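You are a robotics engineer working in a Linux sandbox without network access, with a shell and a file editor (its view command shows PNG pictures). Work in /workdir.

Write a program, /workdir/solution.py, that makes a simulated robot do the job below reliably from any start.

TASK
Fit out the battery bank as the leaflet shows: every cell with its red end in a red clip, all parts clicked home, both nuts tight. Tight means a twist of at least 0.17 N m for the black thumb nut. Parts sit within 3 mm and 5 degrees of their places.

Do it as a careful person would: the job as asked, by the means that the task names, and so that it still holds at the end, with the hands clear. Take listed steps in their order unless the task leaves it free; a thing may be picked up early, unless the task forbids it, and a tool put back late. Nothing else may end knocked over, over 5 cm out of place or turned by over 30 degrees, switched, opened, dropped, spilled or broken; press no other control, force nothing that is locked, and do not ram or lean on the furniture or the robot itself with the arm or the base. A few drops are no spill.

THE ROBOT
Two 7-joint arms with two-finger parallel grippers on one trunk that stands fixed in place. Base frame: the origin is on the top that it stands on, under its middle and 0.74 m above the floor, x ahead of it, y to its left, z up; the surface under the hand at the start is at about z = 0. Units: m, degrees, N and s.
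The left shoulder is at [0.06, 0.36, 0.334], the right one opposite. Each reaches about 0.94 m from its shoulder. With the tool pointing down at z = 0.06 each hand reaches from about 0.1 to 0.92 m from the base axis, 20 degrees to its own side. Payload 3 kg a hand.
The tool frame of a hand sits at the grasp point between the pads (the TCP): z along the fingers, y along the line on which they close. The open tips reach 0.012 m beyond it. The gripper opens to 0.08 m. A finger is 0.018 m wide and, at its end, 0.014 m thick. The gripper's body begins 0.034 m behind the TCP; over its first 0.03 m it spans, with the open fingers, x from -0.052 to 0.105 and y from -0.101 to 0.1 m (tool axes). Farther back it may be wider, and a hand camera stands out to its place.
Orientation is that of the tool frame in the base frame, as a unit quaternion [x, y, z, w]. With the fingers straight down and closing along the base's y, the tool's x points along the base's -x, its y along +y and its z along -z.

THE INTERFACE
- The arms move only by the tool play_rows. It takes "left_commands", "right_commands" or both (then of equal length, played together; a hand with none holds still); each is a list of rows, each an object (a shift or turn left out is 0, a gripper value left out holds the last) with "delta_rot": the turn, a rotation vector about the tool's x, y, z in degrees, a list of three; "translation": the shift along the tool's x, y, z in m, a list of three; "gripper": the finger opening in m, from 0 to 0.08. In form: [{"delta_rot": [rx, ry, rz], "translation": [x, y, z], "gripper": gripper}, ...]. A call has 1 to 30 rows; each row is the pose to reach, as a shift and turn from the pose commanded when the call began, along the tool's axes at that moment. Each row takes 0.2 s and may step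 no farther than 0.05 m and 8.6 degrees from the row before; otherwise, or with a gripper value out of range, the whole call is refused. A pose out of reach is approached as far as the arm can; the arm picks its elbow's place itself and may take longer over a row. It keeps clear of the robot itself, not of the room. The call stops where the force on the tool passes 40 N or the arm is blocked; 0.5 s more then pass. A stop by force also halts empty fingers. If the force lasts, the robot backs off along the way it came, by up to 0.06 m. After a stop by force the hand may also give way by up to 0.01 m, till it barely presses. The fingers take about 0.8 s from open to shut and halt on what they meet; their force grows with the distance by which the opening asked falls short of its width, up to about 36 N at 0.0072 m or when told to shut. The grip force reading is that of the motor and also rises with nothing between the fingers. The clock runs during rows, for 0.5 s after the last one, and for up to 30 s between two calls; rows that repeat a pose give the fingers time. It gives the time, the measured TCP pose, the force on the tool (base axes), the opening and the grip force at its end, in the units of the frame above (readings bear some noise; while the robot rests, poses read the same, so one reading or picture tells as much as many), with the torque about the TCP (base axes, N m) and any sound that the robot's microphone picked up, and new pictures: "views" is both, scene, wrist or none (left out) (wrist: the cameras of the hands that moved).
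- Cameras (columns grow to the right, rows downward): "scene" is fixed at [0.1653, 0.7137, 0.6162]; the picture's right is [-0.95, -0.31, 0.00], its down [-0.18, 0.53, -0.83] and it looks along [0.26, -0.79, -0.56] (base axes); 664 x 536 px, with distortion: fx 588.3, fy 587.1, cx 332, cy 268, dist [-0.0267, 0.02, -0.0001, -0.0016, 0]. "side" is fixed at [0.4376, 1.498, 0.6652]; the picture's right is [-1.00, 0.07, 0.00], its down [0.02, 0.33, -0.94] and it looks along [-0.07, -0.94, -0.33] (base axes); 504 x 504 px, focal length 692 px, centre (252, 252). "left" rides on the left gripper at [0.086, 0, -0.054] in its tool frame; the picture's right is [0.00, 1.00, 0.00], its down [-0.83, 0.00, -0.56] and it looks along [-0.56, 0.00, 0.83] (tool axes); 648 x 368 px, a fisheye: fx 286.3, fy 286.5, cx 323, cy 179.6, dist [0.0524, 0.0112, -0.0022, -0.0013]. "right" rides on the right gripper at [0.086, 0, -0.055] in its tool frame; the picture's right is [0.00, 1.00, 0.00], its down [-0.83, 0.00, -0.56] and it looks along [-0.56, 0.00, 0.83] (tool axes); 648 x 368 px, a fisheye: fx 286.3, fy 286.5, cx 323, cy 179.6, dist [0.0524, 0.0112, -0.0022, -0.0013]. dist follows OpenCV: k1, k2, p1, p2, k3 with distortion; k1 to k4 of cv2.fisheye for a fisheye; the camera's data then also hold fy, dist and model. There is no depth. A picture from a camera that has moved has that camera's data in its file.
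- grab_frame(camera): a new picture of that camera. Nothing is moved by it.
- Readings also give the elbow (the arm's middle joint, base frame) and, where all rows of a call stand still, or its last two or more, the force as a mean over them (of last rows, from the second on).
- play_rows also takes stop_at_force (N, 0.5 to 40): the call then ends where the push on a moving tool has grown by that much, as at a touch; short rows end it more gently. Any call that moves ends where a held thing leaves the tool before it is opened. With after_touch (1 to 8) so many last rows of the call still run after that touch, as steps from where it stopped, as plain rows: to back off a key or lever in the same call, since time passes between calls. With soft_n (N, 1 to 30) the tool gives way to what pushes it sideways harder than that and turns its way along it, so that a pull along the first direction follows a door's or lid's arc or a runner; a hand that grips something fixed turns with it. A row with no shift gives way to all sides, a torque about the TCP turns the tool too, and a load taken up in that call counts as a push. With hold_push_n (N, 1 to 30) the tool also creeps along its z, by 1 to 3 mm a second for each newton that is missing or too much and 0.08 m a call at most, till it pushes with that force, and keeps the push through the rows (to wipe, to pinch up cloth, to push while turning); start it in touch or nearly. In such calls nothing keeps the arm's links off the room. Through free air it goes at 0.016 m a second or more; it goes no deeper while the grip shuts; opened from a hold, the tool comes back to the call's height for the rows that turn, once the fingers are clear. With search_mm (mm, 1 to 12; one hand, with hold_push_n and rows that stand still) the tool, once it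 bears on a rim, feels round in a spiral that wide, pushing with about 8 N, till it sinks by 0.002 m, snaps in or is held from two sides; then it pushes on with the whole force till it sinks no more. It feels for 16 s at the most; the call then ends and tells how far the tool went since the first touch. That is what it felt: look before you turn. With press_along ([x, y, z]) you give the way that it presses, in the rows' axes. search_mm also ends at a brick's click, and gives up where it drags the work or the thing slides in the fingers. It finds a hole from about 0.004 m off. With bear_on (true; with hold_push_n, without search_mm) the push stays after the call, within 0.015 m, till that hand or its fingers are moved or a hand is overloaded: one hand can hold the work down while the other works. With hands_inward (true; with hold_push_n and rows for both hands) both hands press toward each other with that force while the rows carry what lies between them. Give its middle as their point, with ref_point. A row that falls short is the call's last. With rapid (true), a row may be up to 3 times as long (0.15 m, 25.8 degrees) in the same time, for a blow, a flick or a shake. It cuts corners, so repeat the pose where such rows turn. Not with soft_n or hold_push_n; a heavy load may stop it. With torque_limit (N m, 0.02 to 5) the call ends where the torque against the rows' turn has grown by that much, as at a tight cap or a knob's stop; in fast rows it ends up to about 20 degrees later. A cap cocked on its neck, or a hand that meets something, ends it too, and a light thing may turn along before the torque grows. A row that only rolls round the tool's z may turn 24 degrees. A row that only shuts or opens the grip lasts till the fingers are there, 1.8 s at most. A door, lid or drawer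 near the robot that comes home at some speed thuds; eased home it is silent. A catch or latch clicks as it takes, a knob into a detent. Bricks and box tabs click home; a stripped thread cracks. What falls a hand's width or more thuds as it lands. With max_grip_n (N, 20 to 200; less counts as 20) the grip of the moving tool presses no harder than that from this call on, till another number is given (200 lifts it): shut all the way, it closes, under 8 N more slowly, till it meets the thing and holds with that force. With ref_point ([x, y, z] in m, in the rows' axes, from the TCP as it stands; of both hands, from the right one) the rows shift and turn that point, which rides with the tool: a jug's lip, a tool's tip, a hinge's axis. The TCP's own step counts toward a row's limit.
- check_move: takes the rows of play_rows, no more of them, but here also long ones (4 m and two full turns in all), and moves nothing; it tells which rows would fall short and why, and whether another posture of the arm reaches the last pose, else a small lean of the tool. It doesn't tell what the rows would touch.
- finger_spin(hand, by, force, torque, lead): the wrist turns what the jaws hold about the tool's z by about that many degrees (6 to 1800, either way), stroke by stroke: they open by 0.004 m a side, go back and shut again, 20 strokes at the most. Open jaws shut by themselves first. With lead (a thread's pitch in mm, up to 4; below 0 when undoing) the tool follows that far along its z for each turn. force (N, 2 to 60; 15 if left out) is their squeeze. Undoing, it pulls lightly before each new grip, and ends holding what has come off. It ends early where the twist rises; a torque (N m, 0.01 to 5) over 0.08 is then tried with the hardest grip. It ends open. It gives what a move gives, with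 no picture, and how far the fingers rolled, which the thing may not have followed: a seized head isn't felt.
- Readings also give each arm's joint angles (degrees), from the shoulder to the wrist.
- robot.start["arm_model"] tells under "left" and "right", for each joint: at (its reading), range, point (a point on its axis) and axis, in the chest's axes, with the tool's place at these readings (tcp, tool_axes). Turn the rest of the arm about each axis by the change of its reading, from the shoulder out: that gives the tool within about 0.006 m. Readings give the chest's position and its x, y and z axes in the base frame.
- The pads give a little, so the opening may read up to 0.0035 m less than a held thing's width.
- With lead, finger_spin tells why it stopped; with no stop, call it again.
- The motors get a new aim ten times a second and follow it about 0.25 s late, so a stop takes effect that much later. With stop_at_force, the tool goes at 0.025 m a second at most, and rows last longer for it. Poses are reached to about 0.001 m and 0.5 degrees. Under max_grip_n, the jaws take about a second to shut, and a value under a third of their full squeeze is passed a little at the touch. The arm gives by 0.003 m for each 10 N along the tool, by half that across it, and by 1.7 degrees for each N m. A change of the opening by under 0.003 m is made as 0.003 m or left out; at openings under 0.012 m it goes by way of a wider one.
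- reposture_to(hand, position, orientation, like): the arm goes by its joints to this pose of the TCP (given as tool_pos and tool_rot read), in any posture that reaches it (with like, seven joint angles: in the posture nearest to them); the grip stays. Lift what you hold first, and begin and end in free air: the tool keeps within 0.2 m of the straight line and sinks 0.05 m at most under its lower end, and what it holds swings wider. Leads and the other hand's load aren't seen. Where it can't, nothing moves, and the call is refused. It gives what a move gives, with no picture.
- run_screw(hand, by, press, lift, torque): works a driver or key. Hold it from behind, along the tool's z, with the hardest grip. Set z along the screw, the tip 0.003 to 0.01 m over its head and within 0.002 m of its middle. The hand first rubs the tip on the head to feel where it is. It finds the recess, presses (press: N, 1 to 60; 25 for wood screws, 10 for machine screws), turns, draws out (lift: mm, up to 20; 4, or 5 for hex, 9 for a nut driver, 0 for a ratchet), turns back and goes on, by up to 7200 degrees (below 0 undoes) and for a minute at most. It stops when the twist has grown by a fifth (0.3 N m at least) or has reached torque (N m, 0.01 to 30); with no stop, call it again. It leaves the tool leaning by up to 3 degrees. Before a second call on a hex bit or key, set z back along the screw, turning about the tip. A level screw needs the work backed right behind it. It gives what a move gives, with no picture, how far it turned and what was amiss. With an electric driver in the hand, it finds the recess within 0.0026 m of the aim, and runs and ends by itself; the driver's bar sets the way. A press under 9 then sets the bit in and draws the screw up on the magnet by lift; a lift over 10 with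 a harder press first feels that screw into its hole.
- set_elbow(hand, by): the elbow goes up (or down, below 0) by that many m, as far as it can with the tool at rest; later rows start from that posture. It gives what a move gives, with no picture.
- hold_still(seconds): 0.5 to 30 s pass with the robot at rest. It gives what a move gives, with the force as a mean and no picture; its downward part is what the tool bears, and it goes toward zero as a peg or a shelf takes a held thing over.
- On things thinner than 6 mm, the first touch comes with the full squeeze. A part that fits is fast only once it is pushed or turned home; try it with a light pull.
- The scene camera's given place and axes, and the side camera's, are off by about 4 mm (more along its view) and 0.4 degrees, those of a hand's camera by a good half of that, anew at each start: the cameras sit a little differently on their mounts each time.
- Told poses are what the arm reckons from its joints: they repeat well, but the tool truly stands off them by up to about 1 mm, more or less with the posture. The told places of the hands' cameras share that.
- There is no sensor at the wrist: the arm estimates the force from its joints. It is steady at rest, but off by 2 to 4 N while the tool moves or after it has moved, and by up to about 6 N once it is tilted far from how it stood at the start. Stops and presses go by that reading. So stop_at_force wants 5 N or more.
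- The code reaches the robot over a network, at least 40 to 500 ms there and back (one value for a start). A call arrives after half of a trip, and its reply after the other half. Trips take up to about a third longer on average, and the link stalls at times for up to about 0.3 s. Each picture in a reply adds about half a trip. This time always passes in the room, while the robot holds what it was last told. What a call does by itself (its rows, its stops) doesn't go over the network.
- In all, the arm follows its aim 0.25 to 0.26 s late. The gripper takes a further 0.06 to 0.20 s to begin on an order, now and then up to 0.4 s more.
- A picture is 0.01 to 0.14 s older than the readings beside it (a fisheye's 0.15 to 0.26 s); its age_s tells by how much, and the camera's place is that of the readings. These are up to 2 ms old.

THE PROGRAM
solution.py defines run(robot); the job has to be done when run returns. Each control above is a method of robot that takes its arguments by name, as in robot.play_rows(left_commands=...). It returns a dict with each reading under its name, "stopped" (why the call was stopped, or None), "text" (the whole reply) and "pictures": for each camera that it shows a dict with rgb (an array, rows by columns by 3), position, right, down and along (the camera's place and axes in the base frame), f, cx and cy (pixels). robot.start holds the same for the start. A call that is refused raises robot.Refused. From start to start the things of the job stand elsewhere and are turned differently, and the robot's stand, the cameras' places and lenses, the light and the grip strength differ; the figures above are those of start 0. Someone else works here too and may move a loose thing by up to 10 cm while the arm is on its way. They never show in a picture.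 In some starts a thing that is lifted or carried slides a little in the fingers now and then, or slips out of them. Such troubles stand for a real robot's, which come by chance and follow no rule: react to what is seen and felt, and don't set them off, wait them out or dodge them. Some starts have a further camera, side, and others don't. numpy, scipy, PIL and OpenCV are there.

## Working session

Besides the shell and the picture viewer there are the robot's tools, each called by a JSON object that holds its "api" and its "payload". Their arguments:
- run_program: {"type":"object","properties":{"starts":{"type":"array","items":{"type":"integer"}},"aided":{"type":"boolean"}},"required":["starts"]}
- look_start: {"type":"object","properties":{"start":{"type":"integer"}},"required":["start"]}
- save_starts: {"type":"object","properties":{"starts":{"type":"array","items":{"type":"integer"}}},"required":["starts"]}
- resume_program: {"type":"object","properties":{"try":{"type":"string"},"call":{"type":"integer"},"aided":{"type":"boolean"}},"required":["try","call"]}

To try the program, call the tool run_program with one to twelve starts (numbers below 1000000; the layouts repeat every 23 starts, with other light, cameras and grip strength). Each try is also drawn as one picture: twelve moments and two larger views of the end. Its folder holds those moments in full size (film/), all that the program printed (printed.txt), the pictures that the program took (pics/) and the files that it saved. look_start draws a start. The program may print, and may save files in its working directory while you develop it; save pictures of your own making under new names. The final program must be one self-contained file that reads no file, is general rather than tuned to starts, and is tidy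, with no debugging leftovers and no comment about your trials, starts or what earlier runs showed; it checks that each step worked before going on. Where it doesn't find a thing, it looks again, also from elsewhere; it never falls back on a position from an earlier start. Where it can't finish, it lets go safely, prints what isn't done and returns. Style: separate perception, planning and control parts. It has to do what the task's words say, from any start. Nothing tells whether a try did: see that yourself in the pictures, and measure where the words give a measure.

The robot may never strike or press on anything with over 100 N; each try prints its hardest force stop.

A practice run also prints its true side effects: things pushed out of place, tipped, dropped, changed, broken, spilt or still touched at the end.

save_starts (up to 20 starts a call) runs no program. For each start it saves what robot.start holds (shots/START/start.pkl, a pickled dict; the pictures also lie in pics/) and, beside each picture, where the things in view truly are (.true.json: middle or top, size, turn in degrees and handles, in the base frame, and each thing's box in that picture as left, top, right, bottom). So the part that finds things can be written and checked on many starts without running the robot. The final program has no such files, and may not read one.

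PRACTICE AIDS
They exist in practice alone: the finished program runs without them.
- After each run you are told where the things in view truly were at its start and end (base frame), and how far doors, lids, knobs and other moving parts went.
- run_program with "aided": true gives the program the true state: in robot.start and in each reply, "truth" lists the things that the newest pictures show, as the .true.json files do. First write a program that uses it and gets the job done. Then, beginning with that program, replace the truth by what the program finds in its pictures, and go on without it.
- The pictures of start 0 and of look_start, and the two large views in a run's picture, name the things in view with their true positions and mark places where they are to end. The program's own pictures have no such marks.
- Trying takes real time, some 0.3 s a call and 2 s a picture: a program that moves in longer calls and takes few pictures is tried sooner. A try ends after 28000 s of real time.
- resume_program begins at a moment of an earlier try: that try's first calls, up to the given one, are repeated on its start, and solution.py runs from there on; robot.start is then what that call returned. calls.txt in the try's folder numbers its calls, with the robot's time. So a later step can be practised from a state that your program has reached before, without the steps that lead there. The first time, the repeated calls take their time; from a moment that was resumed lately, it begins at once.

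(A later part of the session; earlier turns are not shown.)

View /workdir/view/a.png

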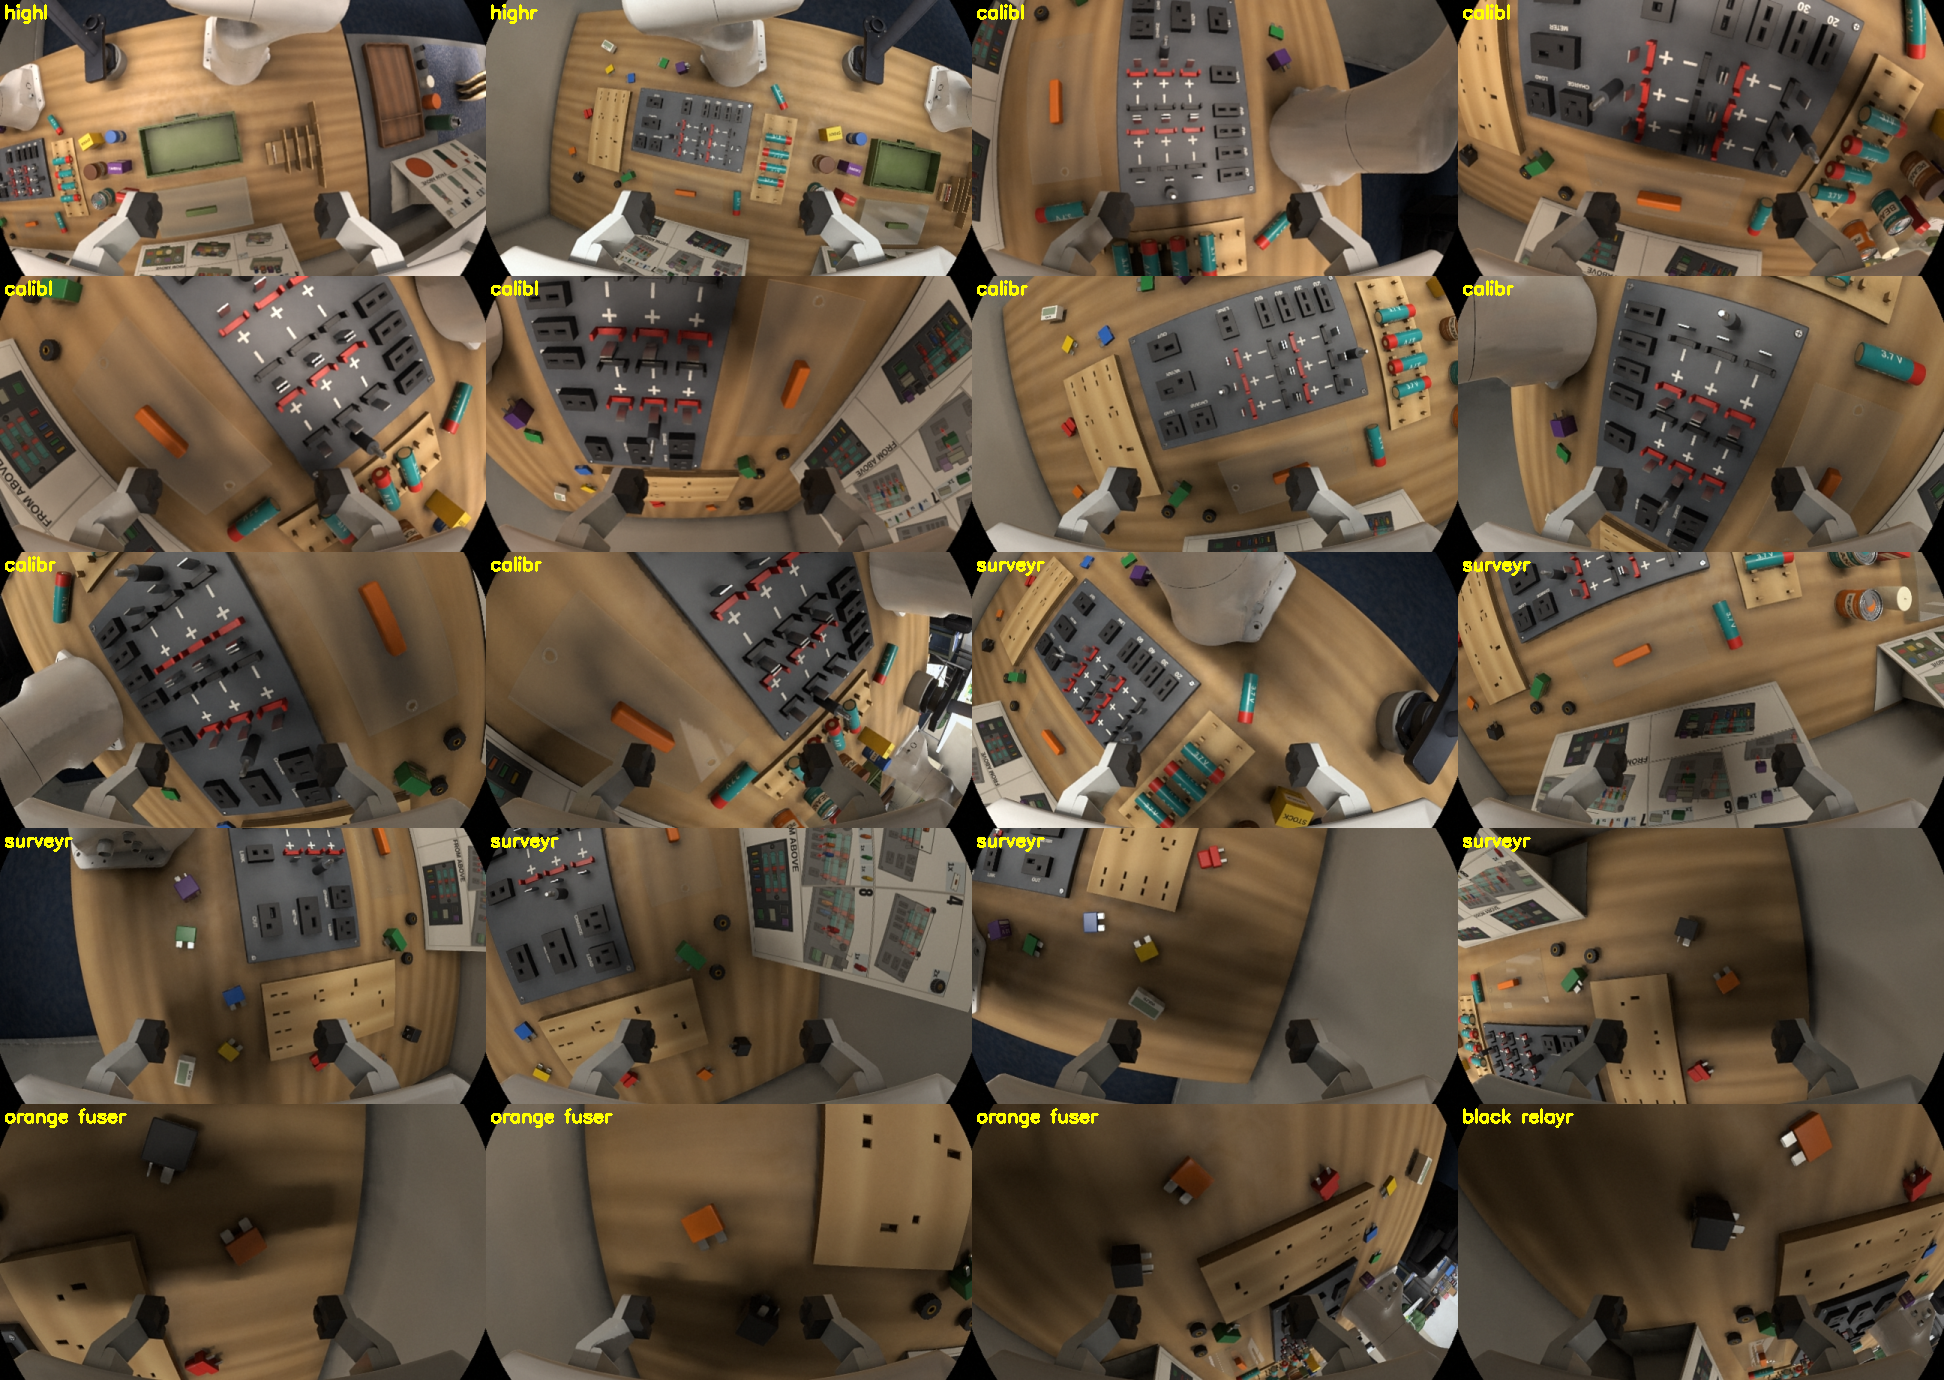

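{"api": "run_program", "payload": {"starts": [1,2,3,4,5,6,7,8,11,12,13,14], "aided": true}}

```text
start 1: the program ran to its end; ended at 183 s after 114 calls; force stops 0; side effects: none; picture: runs/013_start1/film.png
truly, at the start (base frame, m): cell cover middle [0.493, -0.07, 0.011], turned -90.0 degrees; yellow fuse middle [0.082, -0.139, 0.005], turned 42.0 degrees; green fuse middle [0.456, -0.235, 0.005], turned -108.0 degrees; orange fuse middle [0.304, -0.496, 0.005], turned 166.0 degrees; blue fuse middle [0.155, -0.171, 0.005], turned -177.0 degrees; black relay middle [0.539, -0.336, 0.014], turned 37.0 degrees; purple relay middle [0.143, -0.098, 0.014], turned -82.0 degrees; volt meter middle [0.603, -0.414, 0.014], turned -108.0 degrees; charging module middle [0.438, -0.472, 0.015], turned 53.0 degrees; isolator link middle [0.203, -0.408, 0.008], turned -142.0 degrees; battery cell middle [0.171, 0.183, 0.011], turned 151.0 degrees; battery cell middle [0.3, 0.145, 0.018], turned 90.0 degrees; battery cell middle [0.34, 0.145, 0.018], turned -90.0 degrees; battery cell middle [0.378, 0.145, 0.018], turned -90.0 degrees; battery cell middle [0.416, 0.145, 0.018], turned 90.0 degrees; battery cell middle [0.54, 0.129, 0.011], turned -135.0 degrees
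truly, at the end (base frame, m): cell cover middle [0.493, -0.07, 0.011], turned -90.0 degrees; yellow fuse middle [0.082, -0.139, 0.005], turned 42.0 degrees; green fuse middle [0.456, -0.235, 0.005], turned -108.0 degrees; orange fuse middle [0.304, -0.496, 0.005], turned 166.0 degrees; blue fuse middle [0.155, -0.171, 0.005], turned -177.0 degrees; black relay middle [0.539, -0.336, 0.014], turned 37.0 degrees; purple relay middle [0.143, -0.098, 0.014], turned -82.0 degrees; volt meter middle [0.603, -0.414, 0.014], turned -108.0 degrees; charging module middle [0.438, -0.472, 0.015], turned 53.0 degrees; isolator link middle [0.203, -0.408, 0.008], turned -142.0 degrees; battery cell middle [0.171, 0.183, 0.011], turned 151.0 degrees; battery cell middle [0.3, 0.145, 0.018], turned 90.0 degrees; battery cell middle [0.34, 0.145, 0.018], turned -90.0 degrees; battery cell middle [0.378, 0.145, 0.018], turned -90.0 degrees; battery cell middle [0.416, 0.145, 0.018], turned 90.0 degrees; battery cell middle [0.54, 0.129, 0.011], turned -135.0 degrees
[0.2898 0.285  0.485 ] [0.2487 0.2833 0.578 ] [ 0.0284  0.0958 -0.995 ]
[ 0.2899 -0.2849  0.4848] [ 0.2464 -0.2826  0.5775] [ 0.0268 -0.0997 -0.9946]
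t 54.0
t 183.4 46

start 2: the program ran to its end; ended at 177 s after 114 calls; force stops 0; side effects: none; picture: runs/013_start2/film.png
truly, at the start (base frame, m): cell cover middle [0.452, -0.281, 0.011], turned -88.0 degrees; yellow fuse middle [0.307, -0.533, 0.005], turned 174.0 degrees; green fuse middle [0.371, -0.531, 0.005], turned -22.0 degrees; blue fuse middle [0.263, -0.737, 0.005], turned -121.0 degrees; black relay middle [0.438, -0.472, 0.014], turned -110.0 degrees; purple relay middle [0.075, -0.638, 0.014], turned -172.0 degrees; volt meter middle [0.567, -0.645, 0.014], turned -164.0 degrees; charging module middle [0.496, -0.478, 0.015], turned -143.0 degrees; isolator link middle [0.187, -0.753, 0.008], turned -168.0 degrees; battery cell middle [0.157, -0.104, 0.015], turned 22.0 degrees; battery cell middle [0.25, -0.105, 0.018], turned 90.0 degrees; battery cell middle [0.29, -0.105, 0.018], turned -90.0 degrees; battery cell middle [0.328, -0.105, 0.018], turned -90.0 degrees; battery cell middle [0.366, -0.105, 0.018], turned 90.0 degrees; battery cell middle [0.473, -0.139, 0.011], turned -121.0 degrees; black thumb nut middle [0.489, -0.54, 0.008], turned -55.0 degrees
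truly, at the end (base frame, m): cell cover middle [0.452, -0.281, 0.011], turned -88.0 degrees; yellow fuse middle [0.307, -0.533, 0.005], turned 174.0 degrees; green fuse middle [0.371, -0.531, 0.005], turned -22.0 degrees; blue fuse middle [0.263, -0.737, 0.005], turned -121.0 degrees; black relay middle [0.438, -0.472, 0.014], turned -110.0 degrees; purple relay middle [0.016, -0.586, 0.014], turned -162.0 degrees; volt meter middle [0.567, -0.645, 0.014], turned -164.0 degrees; charging module middle [0.496, -0.478, 0.015], turned -143.0 degrees; isolator link middle [0.187, -0.753, 0.008], turned -168.0 degrees; battery cell middle [0.157, -0.104, 0.015], turned 22.0 degrees; battery cell middle [0.25, -0.105, 0.018], turned 90.0 degrees; battery cell middle [0.29, -0.105, 0.018], turned -90.0 degrees; battery cell middle [0.328, -0.105, 0.018], turned -90.0 degrees; battery cell middle [0.366, -0.105, 0.018], turned 90.0 degrees; battery cell middle [0.473, -0.139, 0.011], turned -121.0 degrees; black thumb nut middle [0.489, -0.54, 0.008], turned -55.0 degrees
[0.2904 0.2854 0.4856] [0.2488 0.2835 0.5783] [ 0.0294  0.0926 -0.9953]
[ 0.2904 -0.2851  0.4858] [ 0.2469 -0.2819  0.5781] [ 0.0277 -0.0965 -0.995 ]
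t 55.1
t 177.0 47

start 3: the program ran to its end; ended at 163 s after 110 calls; force stops 0; side effects: none; picture: runs/013_start3/film.png
truly, at the start (base frame, m): cell cover middle [0.514, -0.36, 0.011], turned -93.0 degrees; yellow fuse middle [0.536, -0.716, 0.005], turned -4.0 degrees; green fuse middle [0.147, -0.44, 0.005], turned -103.0 degrees; orange fuse middle [0.595, -0.668, 0.005], turned -96.0 degrees; blue fuse middle [0.298, -0.849, 0.005], turned 163.0 degrees; black relay middle [0.537, -0.553, 0.014], turned -172.0 degrees; purple relay middle [0.073, -0.582, 0.014], turned -113.0 degrees; volt meter middle [0.385, -0.766, 0.013], turned 32.0 degrees; charging module middle [0.153, -0.628, 0.015], turned 28.0 degrees; isolator link middle [0.463, -0.527, 0.008], turned -170.0 degrees; battery cell middle [0.122, -0.168, 0.011], turned -95.0 degrees; battery cell middle [0.3, -0.155, 0.018], turned 90.0 degrees; battery cell middle [0.34, -0.155, 0.018], turned -90.0 degrees; battery cell middle [0.378, -0.155, 0.018], turned -90.0 degrees; battery cell middle [0.416, -0.155, 0.018], turned 90.0 degrees; battery cell middle [0.498, -0.235, 0.01], turned 16.0 degrees
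truly, at the end (base frame, m): cell cover middle [0.514, -0.36, 0.011], turned -93.0 degrees; yellow fuse middle [0.536, -0.716, 0.005], turned -4.0 degrees; green fuse middle [0.147, -0.44, 0.005], turned -103.0 degrees; orange fuse middle [0.595, -0.668, 0.005], turned -96.0 degrees; blue fuse middle [0.298, -0.849, 0.005], turned 163.0 degrees; black relay middle [0.537, -0.553, 0.014], turned -172.0 degrees; purple relay middle [0.073, -0.582, 0.014], turned -113.0 degrees; volt meter middle [0.385, -0.766, 0.013], turned 32.0 degrees; charging module middle [0.153, -0.628, 0.015], turned 28.0 degrees; isolator link middle [0.463, -0.527, 0.008], turned -170.0 degrees; battery cell middle [0.122, -0.168, 0.011], turned -95.0 degrees; battery cell middle [0.3, -0.155, 0.018], turned 90.0 degrees; battery cell middle [0.34, -0.155, 0.018], turned -90.0 degrees; battery cell middle [0.378, -0.155, 0.018], turned -90.0 degrees; battery cell middle [0.416, -0.155, 0.018], turned 90.0 degrees; battery cell middle [0.498, -0.235, 0.01], turned 16.0 degrees
[0.2905 0.2849 0.4851] [0.2485 0.2836 0.5782] [ 0.0274  0.0892 -0.9956]
[ 0.29   -0.2856  0.4853] [ 0.2468 -0.2829  0.5776] [ 0.0318 -0.0924 -0.9952]
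t 54.4
t 163.3 46

start 4: the program ran to its end; ended at 145 s after 108 calls; force stops 0; side effects: none; picture: runs/013_start4/film.png
truly, at the start (base frame, m): cell cover middle [0.497, -0.268, 0.011], turned -87.0 degrees; yellow fuse middle [0.192, -0.355, 0.005], turned 101.0 degrees; green fuse middle [0.266, -0.703, 0.005], turned 137.0 degrees; orange fuse middle [0.511, -0.623, 0.005], turned 20.0 degrees; blue fuse middle [0.55, -0.508, 0.005], turned -122.0 degrees; black relay middle [0.171, -0.452, 0.014], turned -21.0 degrees; purple relay middle [0.135, -0.596, 0.014], turned -154.0 degrees; volt meter middle [0.446, -0.465, 0.013], turned -136.0 degrees; charging module middle [0.379, -0.726, 0.015], turned 174.0 degrees; isolator link middle [0.205, -0.694, 0.008], turned 71.0 degrees; battery cell middle [0.108, 0.009, 0.011], turned 31.0 degrees; battery cell middle [0.3, -0.055, 0.018], turned 90.0 degrees; battery cell middle [0.34, -0.055, 0.018], turned -90.0 degrees; battery cell middle [0.378, -0.055, 0.018], turned -90.0 degrees; battery cell middle [0.399, -0.113, 0.01], turned -176.0 degrees; battery cell middle [0.532, -0.029, 0.011], turned 97.0 degrees
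truly, at the end (base frame, m): cell cover middle [0.497, -0.268, 0.011], turned -87.0 degrees; yellow fuse middle [0.192, -0.355, 0.005], turned 101.0 degrees; green fuse middle [0.266, -0.703, 0.005], turned 137.0 degrees; orange fuse middle [0.511, -0.623, 0.005], turned 20.0 degrees; blue fuse middle [0.55, -0.508, 0.005], turned -122.0 degrees; black relay middle [0.171, -0.452, 0.014], turned -21.0 degrees; purple relay middle [0.135, -0.596, 0.014], turned -154.0 degrees; volt meter middle [0.446, -0.465, 0.013], turned -136.0 degrees; charging module middle [0.379, -0.726, 0.015], turned 174.0 degrees; isolator link middle [0.205, -0.694, 0.008], turned 71.0 degrees; battery cell middle [0.108, 0.009, 0.011], turned 31.0 degrees; battery cell middle [0.3, -0.055, 0.018], turned 90.0 degrees; battery cell middle [0.34, -0.055, 0.018], turned -90.0 degrees; battery cell middle [0.378, -0.055, 0.018], turned -90.0 degrees; battery cell middle [0.399, -0.113, 0.01], turned -176.0 degrees; battery cell middle [0.532, -0.029, 0.011], turned 97.0 degrees
[0.2905 0.2854 0.4856] [0.2484 0.2838 0.5781] [ 0.0306  0.092  -0.9953]
[ 0.2898 -0.285   0.4854] [ 0.2462 -0.2829  0.578 ] [ 0.0295 -0.0929 -0.9952]
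t 53.1
t 145.1 47

start 5: the program ran to its end; ended at 155 s after 109 calls; force stops 0; side effects: none; picture: runs/013_start5/film.png
truly, at the start (base frame, m): cell cover middle [0.507, 0.024, 0.011], turned -87.0 degrees; yellow fuse middle [0.511, -0.281, 0.005], turned -23.0 degrees; green fuse middle [0.108, -0.061, 0.005], turned -20.0 degrees; orange fuse middle [0.521, -0.358, 0.005], turned -93.0 degrees; blue fuse middle [0.17, -0.007, 0.005], turned 9.0 degrees; black relay middle [0.301, -0.427, 0.014], turned -154.0 degrees; purple relay middle [0.45, -0.146, 0.014], turned 74.0 degrees; volt meter middle [0.214, -0.228, 0.014], turned -104.0 degrees; charging module middle [0.598, -0.257, 0.015], turned 47.0 degrees; isolator link middle [0.384, -0.375, 0.008], turned 148.0 degrees; battery cell middle [0.165, 0.154, 0.011], turned -120.0 degrees; battery cell middle [0.3, 0.245, 0.018], turned 90.0 degrees; battery cell middle [0.34, 0.245, 0.018], turned -90.0 degrees; battery cell middle [0.378, 0.245, 0.018], turned -90.0 degrees; battery cell middle [0.416, 0.245, 0.018], turned 90.0 degrees; battery cell middle [0.497, 0.164, 0.011], turned 177.0 degrees
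truly, at the end (base frame, m): cell cover middle [0.507, 0.024, 0.011], turned -87.0 degrees; yellow fuse middle [0.511, -0.281, 0.005], turned -23.0 degrees; green fuse middle [0.108, -0.061, 0.005], turned -20.0 degrees; orange fuse middle [0.521, -0.358, 0.005], turned -93.0 degrees; blue fuse middle [0.17, -0.007, 0.005], turned 9.0 degrees; black relay middle [0.301, -0.427, 0.014], turned -154.0 degrees; purple relay middle [0.45, -0.146, 0.014], turned 74.0 degrees; volt meter middle [0.214, -0.228, 0.014], turned -104.0 degrees; charging module middle [0.598, -0.257, 0.015], turned 47.0 degrees; isolator link middle [0.384, -0.375, 0.008], turned 148.0 degrees; battery cell middle [0.165, 0.154, 0.011], turned -120.0 degrees; battery cell middle [0.3, 0.245, 0.018], turned 90.0 degrees; battery cell middle [0.34, 0.245, 0.018], turned -90.0 degrees; battery cell middle [0.378, 0.245, 0.018], turned -90.0 degrees; battery cell middle [0.416, 0.245, 0.018], turned 90.0 degrees; battery cell middle [0.497, 0.164, 0.011], turned 177.0 degrees
[0.2905 0.2851 0.4855] [0.2485 0.2827 0.5783] [ 0.029   0.094  -0.9951]
[ 0.2898 -0.2853  0.4861] [ 0.247  -0.2817  0.5782] [ 0.0305 -0.0922 -0.9953]
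t 51.3
t 154.8 46

start 6: the program ran to its end; ended at 139 s after 116 calls; force stops 0; side effects: none; picture: runs/013_start6/film.png
truly, at the start (base frame, m): cell cover middle [0.493, 0.03, 0.011], turned -90.0 degrees; yellow fuse middle [0.484, -0.297, 0.023], turned 90.0 degrees; green fuse middle [0.459, -0.393, 0.005], turned 84.0 degrees; orange fuse middle [0.105, -0.135, 0.005], turned 153.0 degrees; blue fuse middle [0.287, -0.354, 0.005], turned 71.0 degrees; black relay middle [0.2, 0.085, 0.014], turned -87.0 degrees; purple relay middle [0.501, -0.192, 0.014], turned 48.0 degrees; volt meter middle [0.105, -0.034, 0.014], turned -80.0 degrees; charging module middle [0.387, -0.383, 0.015], turned -24.0 degrees; isolator link middle [0.232, -0.185, 0.016], turned -133.0 degrees; battery cell middle [0.119, 0.153, 0.011], turned -109.0 degrees; battery cell middle [0.3, 0.245, 0.018], turned 90.0 degrees; battery cell middle [0.34, 0.245, 0.018], turned -90.0 degrees; battery cell middle [0.378, 0.245, 0.018], turned -90.0 degrees; battery cell middle [0.416, 0.245, 0.018], turned 90.0 degrees; battery cell middle [0.537, 0.216, 0.011], turned 96.0 degrees
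truly, at the end (base frame, m): cell cover middle [0.493, 0.03, 0.011], turned -90.0 degrees; yellow fuse middle [0.484, -0.297, 0.023], turned 90.0 degrees; green fuse middle [0.459, -0.393, 0.005], turned 84.0 degrees; orange fuse middle [0.105, -0.135, 0.005], turned 153.0 degrees; blue fuse middle [0.287, -0.354, 0.005], turned 71.0 degrees; black relay middle [0.2, 0.085, 0.014], turned -87.0 degrees; purple relay middle [0.501, -0.192, 0.014], turned 48.0 degrees; volt meter middle [0.105, -0.034, 0.014], turned -80.0 degrees; charging module middle [0.387, -0.383, 0.015], turned -24.0 degrees; isolator link middle [0.232, -0.185, 0.016], turned -133.0 degrees; battery cell middle [0.119, 0.153, 0.011], turned -109.0 degrees; battery cell middle [0.3, 0.245, 0.018], turned 90.0 degrees; battery cell middle [0.34, 0.245, 0.018], turned -90.0 degrees; battery cell middle [0.378, 0.245, 0.018], turned -90.0 degrees; battery cell middle [0.416, 0.245, 0.018], turned 90.0 degrees; battery cell middle [0.537, 0.216, 0.011], turned 96.0 degrees
[0.2906 0.2853 0.4852] [0.248  0.2839 0.5783] [ 0.0273  0.093  -0.9953]
[ 0.2903 -0.285   0.4854] [ 0.248  -0.2847  0.5779] [ 0.0294 -0.0943 -0.9951]
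t 44.5
the right arm has no way to where it is needed
t 138.9 45

start 7: the program ran to its end; ended at 156 s after 106 calls; force stops 0; side effects: none; picture: runs/013_start7/film.png
truly, at the start (base frame, m): cell cover middle [0.506, -0.274, 0.011], turned -90.0 degrees; yellow fuse middle [0.421, -0.721, 0.005], turned 111.0 degrees; green fuse middle [0.553, -0.506, 0.005], turned 83.0 degrees; orange fuse middle [0.145, -0.6, 0.005], turned -176.0 degrees; blue fuse middle [0.52, -0.684, 0.005], turned 24.0 degrees; black relay middle [0.06, -0.561, 0.014], turned 169.0 degrees; purple relay middle [0.179, -0.416, 0.014], turned 162.0 degrees; volt meter middle [0.513, -0.49, 0.013], turned 81.0 degrees; charging module middle [0.329, -0.696, 0.015], turned -109.0 degrees; isolator link middle [0.462, -0.417, 0.008], turned 165.0 degrees; battery cell middle [0.167, -0.006, 0.011], turned 61.0 degrees; battery cell middle [0.215, -0.125, 0.01], turned 17.0 degrees; battery cell middle [0.34, -0.055, 0.018], turned -90.0 degrees; battery cell middle [0.378, -0.055, 0.018], turned -90.0 degrees; battery cell middle [0.416, -0.055, 0.018], turned 90.0 degrees; battery cell middle [0.454, -0.055, 0.018], turned -90.0 degrees
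truly, at the end (base frame, m): cell cover middle [0.506, -0.274, 0.011], turned -90.0 degrees; yellow fuse middle [0.421, -0.721, 0.005], turned 111.0 degrees; green fuse middle [0.553, -0.506, 0.005], turned 83.0 degrees; orange fuse middle [0.145, -0.6, 0.005], turned -176.0 degrees; blue fuse middle [0.52, -0.684, 0.005], turned 24.0 degrees; black relay middle [0.06, -0.561, 0.014], turned 169.0 degrees; purple relay middle [0.179, -0.416, 0.014], turned 162.0 degrees; volt meter middle [0.513, -0.49, 0.013], turned 81.0 degrees; charging module middle [0.243, -0.712, 0.013], turned -121.0 degrees; isolator link middle [0.462, -0.417, 0.008], turned 165.0 degrees; battery cell middle [0.167, -0.006, 0.011], turned 61.0 degrees; battery cell middle [0.215, -0.125, 0.01], turned 17.0 degrees; battery cell middle [0.34, -0.055, 0.018], turned -90.0 degrees; battery cell middle [0.378, -0.055, 0.018], turned -90.0 degrees; battery cell middle [0.416, -0.055, 0.018], turned 90.0 degrees; battery cell middle [0.454, -0.055, 0.018], turned -90.0 degrees
[0.2899 0.2854 0.4853] [0.2482 0.284  0.5786] [ 0.0299  0.093  -0.9952]
[ 0.2905 -0.2851  0.4857] [ 0.2477 -0.2839  0.5782] [ 0.0293 -0.0984 -0.9947]
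t 57.9
the right arm was stopped on its way: stopped (right hand): the arm was blocked (arm near the robot's body); the commanded pose is now the measured one
t 155.7 45

start 8: the program ran to its end; ended at 161 s after 105 calls; force stops 0; side effects: none; picture: runs/013_start8/film.png
truly, at the start (base frame, m): cell cover middle [0.486, -0.39, 0.011], turned -92.0 degrees; yellow fuse middle [0.117, -0.647, 0.005], turned -92.0 degrees; green fuse middle [0.069, -0.554, 0.005], turned -178.0 degrees; orange fuse middle [0.174, -0.766, 0.005], turned -20.0 degrees; blue fuse middle [0.364, -0.767, 0.005], turned 94.0 degrees; black relay middle [0.194, -0.463, 0.014], turned 44.0 degrees; purple relay middle [0.436, -0.758, 0.014], turned 157.0 degrees; volt meter middle [0.518, -0.62, 0.013], turned -125.0 degrees; charging module middle [0.367, -0.586, 0.014], turned 180.0 degrees; isolator link middle [0.546, -0.719, 0.008], turned -106.0 degrees; battery cell middle [0.119, -0.209, 0.011], turned 19.0 degrees; battery cell middle [0.3, -0.155, 0.018], turned 90.0 degrees; battery cell middle [0.34, -0.155, 0.018], turned -90.0 degrees; battery cell middle [0.378, -0.155, 0.018], turned -90.0 degrees; battery cell middle [0.416, -0.155, 0.018], turned 90.0 degrees; battery cell middle [0.507, -0.183, 0.011], turned 64.0 degrees
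truly, at the end (base frame, m): cell cover middle [0.486, -0.39, 0.011], turned -92.0 degrees; yellow fuse middle [0.117, -0.647, 0.005], turned -92.0 degrees; green fuse middle [0.069, -0.554, 0.005], turned -178.0 degrees; orange fuse middle [0.174, -0.766, 0.005], turned -20.0 degrees; blue fuse middle [0.364, -0.767, 0.005], turned 94.0 degrees; black relay middle [0.194, -0.463, 0.014], turned 44.0 degrees; purple relay middle [0.436, -0.758, 0.014], turned 157.0 degrees; volt meter middle [0.518, -0.62, 0.013], turned -125.0 degrees; charging module middle [0.367, -0.586, 0.014], turned 180.0 degrees; isolator link middle [0.546, -0.719, 0.008], turned -106.0 degrees; battery cell middle [0.119, -0.209, 0.011], turned 19.0 degrees; battery cell middle [0.3, -0.155, 0.018], turned 90.0 degrees; battery cell middle [0.34, -0.155, 0.018], turned -90.0 degrees; battery cell middle [0.378, -0.155, 0.018], turned -90.0 degrees; battery cell middle [0.416, -0.155, 0.018], turned 90.0 degrees; battery cell middle [0.507, -0.183, 0.011], turned 64.0 degrees
[0.29   0.2852 0.4851] [0.2487 0.2832 0.5783] [ 0.0255  0.0923 -0.9954]
[ 0.2901 -0.285   0.4858] [ 0.2466 -0.2835  0.5783] [ 0.0275 -0.0961 -0.995 ]
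t 58.1
t 161.1 46

start 11: the program ran to its end; ended at 189 s after 106 calls; force stops 0; side effects: none; picture: runs/013_start11/film.png
truly, at the start (base frame, m): cell cover middle [0.514, 0.012, 0.011], turned -88.0 degrees; yellow fuse middle [0.234, -0.184, 0.012], turned -91.0 degrees; green fuse middle [0.291, -0.398, 0.005], turned -88.0 degrees; orange fuse middle [0.115, -0.211, 0.005], turned -63.0 degrees; blue fuse middle [0.412, -0.184, 0.005], turned -55.0 degrees; black relay middle [0.5, -0.362, 0.014], turned -175.0 degrees; purple relay middle [0.309, -0.183, 0.018], turned 88.0 degrees; volt meter middle [0.368, -0.358, 0.013], turned -5.0 degrees; charging module middle [0.374, -0.43, 0.015], turned -150.0 degrees; isolator link middle [0.605, -0.279, 0.008], turned 20.0 degrees; battery cell middle [0.213, 0.271, 0.011], turned -113.0 degrees; battery cell middle [0.3, 0.245, 0.018], turned 90.0 degrees; battery cell middle [0.34, 0.245, 0.018], turned -90.0 degrees; battery cell middle [0.378, 0.245, 0.018], turned -90.0 degrees; battery cell middle [0.416, 0.245, 0.018], turned 90.0 degrees; battery cell middle [0.459, 0.155, 0.011], turned -176.0 degrees
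truly, at the end (base frame, m): cell cover middle [0.514, 0.012, 0.011], turned -88.0 degrees; yellow fuse middle [0.234, -0.184, 0.012], turned -91.0 degrees; green fuse middle [0.291, -0.398, 0.005], turned -88.0 degrees; orange fuse middle [0.115, -0.211, 0.005], turned -63.0 degrees; blue fuse middle [0.412, -0.184, 0.005], turned -55.0 degrees; black relay middle [0.5, -0.362, 0.014], turned -175.0 degrees; purple relay middle [0.309, -0.183, 0.018], turned 88.0 degrees; volt meter middle [0.368, -0.358, 0.013], turned -5.0 degrees; charging module middle [0.374, -0.43, 0.015], turned -150.0 degrees; isolator link middle [0.605, -0.279, 0.008], turned 20.0 degrees; battery cell middle [0.213, 0.271, 0.011], turned -113.0 degrees; battery cell middle [0.3, 0.245, 0.018], turned 90.0 degrees; battery cell middle [0.34, 0.245, 0.018], turned -90.0 degrees; battery cell middle [0.378, 0.245, 0.018], turned -90.0 degrees; battery cell middle [0.416, 0.245, 0.018], turned 90.0 degrees; battery cell middle [0.459, 0.155, 0.011], turned -176.0 degrees
[0.2903 0.2848 0.4856] [0.2474 0.2823 0.5785] [ 0.0296  0.0943 -0.9951]
[ 0.2901 -0.2853  0.4854] [ 0.2496 -0.2829  0.5777] [ 0.0269 -0.0972 -0.9949]
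t 60.8
the right arm has no way to where it is needed
t 188.3 45

start 12: the program ran to its end; ended at 208 s after 121 calls; force stops 0; side effects: none; picture: runs/013_start12/film.png
truly, at the start (base frame, m): cell cover middle [0.507, -0.121, 0.011], turned -88.0 degrees; yellow fuse middle [0.1, -0.207, 0.005], turned -108.0 degrees; green fuse middle [0.591, -0.43, 0.005], turned 91.0 degrees; orange fuse middle [0.099, -0.471, 0.005], turned -20.0 degrees; blue fuse middle [0.268, -0.46, 0.005], turned 66.0 degrees; black relay middle [0.141, -0.115, 0.014], turned 159.0 degrees; purple relay middle [0.383, -0.549, 0.014], turned 51.0 degrees; volt meter middle [0.376, -0.281, 0.013], turned 0.0 degrees; charging module middle [0.414, -0.493, 0.015], turned -3.0 degrees; isolator link middle [0.51, -0.371, 0.008], turned 133.0 degrees; battery cell middle [0.082, 0.127, 0.011], turned -147.0 degrees; battery cell middle [0.3, 0.145, 0.018], turned 90.0 degrees; battery cell middle [0.34, 0.145, 0.018], turned -90.0 degrees; battery cell middle [0.378, 0.145, 0.018], turned -90.0 degrees; battery cell middle [0.416, 0.145, 0.018], turned 90.0 degrees; battery cell middle [0.498, 0.026, 0.011], turned -163.0 degrees
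truly, at the end (base frame, m): cell cover middle [0.507, -0.121, 0.011], turned -88.0 degrees; yellow fuse middle [0.1, -0.207, 0.005], turned -108.0 degrees; green fuse middle [0.591, -0.43, 0.005], turned 91.0 degrees; blue fuse middle [0.268, -0.46, 0.005], turned 66.0 degrees; black relay middle [0.141, -0.115, 0.014], turned 159.0 degrees; purple relay middle [0.383, -0.549, 0.014], turned 51.0 degrees; volt meter middle [0.376, -0.281, 0.013], turned 0.0 degrees; charging module middle [0.414, -0.493, 0.015], turned -3.0 degrees; isolator link middle [0.51, -0.371, 0.008], turned 133.0 degrees; battery cell middle [0.082, 0.127, 0.011], turned -147.0 degrees; battery cell middle [0.3, 0.145, 0.018], turned 90.0 degrees; battery cell middle [0.34, 0.145, 0.018], turned -90.0 degrees; battery cell middle [0.378, 0.145, 0.018], turned -90.0 degrees; battery cell middle [0.416, 0.145, 0.018], turned 90.0 degrees; battery cell middle [0.498, 0.026, 0.011], turned -163.0 degrees; black thumb nut middle [0.506, -0.261, 0.008], turned -89.0 degrees
[0.2906 0.2852 0.4856] [0.2487 0.2835 0.5783] [ 0.028   0.0964 -0.995 ]
[ 0.2901 -0.2851  0.4856] [ 0.247  -0.2838  0.578 ] [ 0.028  -0.0957 -0.995 ]
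t 63.0
the right arm has no way to where it is needed
t 207.7 46

start 13: the program ran to its end; ended at 177 s after 110 calls; force stops 0; side effects: none; picture: runs/013_start13/film.png
truly, at the start (base frame, m): cell cover middle [0.493, -0.07, 0.011], turned -90.0 degrees; yellow fuse middle [0.294, -0.484, 0.005], turned 158.0 degrees; green fuse middle [0.423, -0.191, 0.005], turned -92.0 degrees; orange fuse middle [0.2, -0.438, 0.005], turned 25.0 degrees; blue fuse middle [0.552, -0.215, 0.005], turned -83.0 degrees; black relay middle [0.219, -0.504, 0.014], turned -96.0 degrees; purple relay middle [0.392, -0.502, 0.014], turned 29.0 degrees; volt meter middle [0.442, -0.249, 0.013], turned 98.0 degrees; charging module middle [0.187, -0.221, 0.013], turned 76.0 degrees; isolator link middle [0.553, -0.343, 0.008], turned -134.0 degrees; battery cell middle [0.164, 0.133, 0.011], turned 111.0 degrees; battery cell middle [0.3, 0.145, 0.018], turned 90.0 degrees; battery cell middle [0.34, 0.145, 0.018], turned -90.0 degrees; battery cell middle [0.378, 0.145, 0.018], turned -90.0 degrees; battery cell middle [0.471, 0.072, 0.011], turned 5.0 degrees; battery cell middle [0.582, 0.147, 0.011], turned 66.0 degrees
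truly, at the end (base frame, m): cell cover middle [0.493, -0.07, 0.011], turned -90.0 degrees; yellow fuse middle [0.294, -0.484, 0.005], turned 158.0 degrees; green fuse middle [0.423, -0.191, 0.005], turned -92.0 degrees; orange fuse middle [0.2, -0.438, 0.005], turned 25.0 degrees; blue fuse middle [0.552, -0.215, 0.005], turned -83.0 degrees; black relay middle [0.219, -0.504, 0.014], turned -96.0 degrees; purple relay middle [0.392, -0.502, 0.014], turned 29.0 degrees; volt meter middle [0.442, -0.249, 0.013], turned 98.0 degrees; charging module middle [0.187, -0.221, 0.013], turned 76.0 degrees; isolator link middle [0.553, -0.343, 0.008], turned -134.0 degrees; battery cell middle [0.164, 0.133, 0.011], turned 111.0 degrees; battery cell middle [0.3, 0.145, 0.018], turned 90.0 degrees; battery cell middle [0.34, 0.145, 0.018], turned -90.0 degrees; battery cell middle [0.378, 0.145, 0.018], turned -90.0 degrees; battery cell middle [0.471, 0.072, 0.011], turned 5.0 degrees; battery cell middle [0.582, 0.147, 0.011], turned 66.0 degrees
[0.2908 0.2855 0.4849] [0.2487 0.2832 0.5773] [ 0.0292  0.0986 -0.9947]
[ 0.2899 -0.2849  0.4857] [ 0.2474 -0.2816  0.5779] [ 0.0282 -0.0908 -0.9954]
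t 57.2
t 177.0 47

start 14: the program ran to its end; ended at 167 s after 102 calls; force stops 0; side effects: none; picture: runs/013_start14/film.png
truly, at the start (base frame, m): cell cover middle [0.496, -0.448, 0.011], turned -94.0 degrees; yellow fuse middle [0.176, -0.722, 0.005], turned -34.0 degrees; green fuse middle [0.184, -0.796, 0.005], turned 55.0 degrees; orange fuse middle [0.452, -0.677, 0.005], turned 171.0 degrees; blue fuse middle [0.517, -0.683, 0.005], turned -55.0 degrees; black relay middle [0.507, -0.751, 0.014], turned -12.0 degrees; purple relay middle [0.314, -0.905, 0.014], turned -103.0 degrees; volt meter middle [0.056, -0.79, 0.014], turned 82.0 degrees; charging module middle [0.138, -0.644, 0.015], turned -139.0 degrees; isolator link middle [0.533, -0.821, 0.008], turned 40.0 degrees; battery cell middle [0.262, -0.255, 0.018], turned -90.0 degrees; battery cell middle [0.3, -0.255, 0.018], turned 90.0 degrees; battery cell middle [0.34, -0.255, 0.018], turned -90.0 degrees; battery cell middle [0.378, -0.255, 0.018], turned -90.0 degrees; battery cell middle [0.416, -0.255, 0.018], turned 90.0 degrees; battery cell middle [0.535, -0.247, 0.011], turned -115.0 degrees
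truly, at the end (base frame, m): cell cover middle [0.496, -0.448, 0.011], turned -94.0 degrees; yellow fuse middle [0.176, -0.722, 0.005], turned -34.0 degrees; green fuse middle [0.184, -0.796, 0.005], turned 55.0 degrees; orange fuse middle [0.452, -0.677, 0.005], turned 171.0 degrees; blue fuse middle [0.517, -0.683, 0.005], turned -55.0 degrees; black relay middle [0.507, -0.751, 0.014], turned -12.0 degrees; purple relay middle [0.314, -0.905, 0.014], turned -103.0 degrees; volt meter middle [0.056, -0.79, 0.014], turned 82.0 degrees; charging module middle [0.138, -0.644, 0.015], turned -139.0 degrees; isolator link middle [0.533, -0.821, 0.008], turned 40.0 degrees; battery cell middle [0.262, -0.255, 0.018], turned -90.0 degrees; battery cell middle [0.3, -0.255, 0.018], turned 90.0 degrees; battery cell middle [0.34, -0.255, 0.018], turned -90.0 degrees; battery cell middle [0.378, -0.255, 0.018], turned -90.0 degrees; battery cell middle [0.416, -0.255, 0.018], turned 90.0 degrees; battery cell middle [0.535, -0.247, 0.011], turned -115.0 degrees
[0.2898 0.2852 0.4854] [0.2486 0.2833 0.578 ] [ 0.0256  0.095  -0.9952]
[ 0.2904 -0.2855  0.4852] [ 0.2475 -0.2826  0.5776] [ 0.0277 -0.0926 -0.9953]
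t 61.1
t 166.4 45
```

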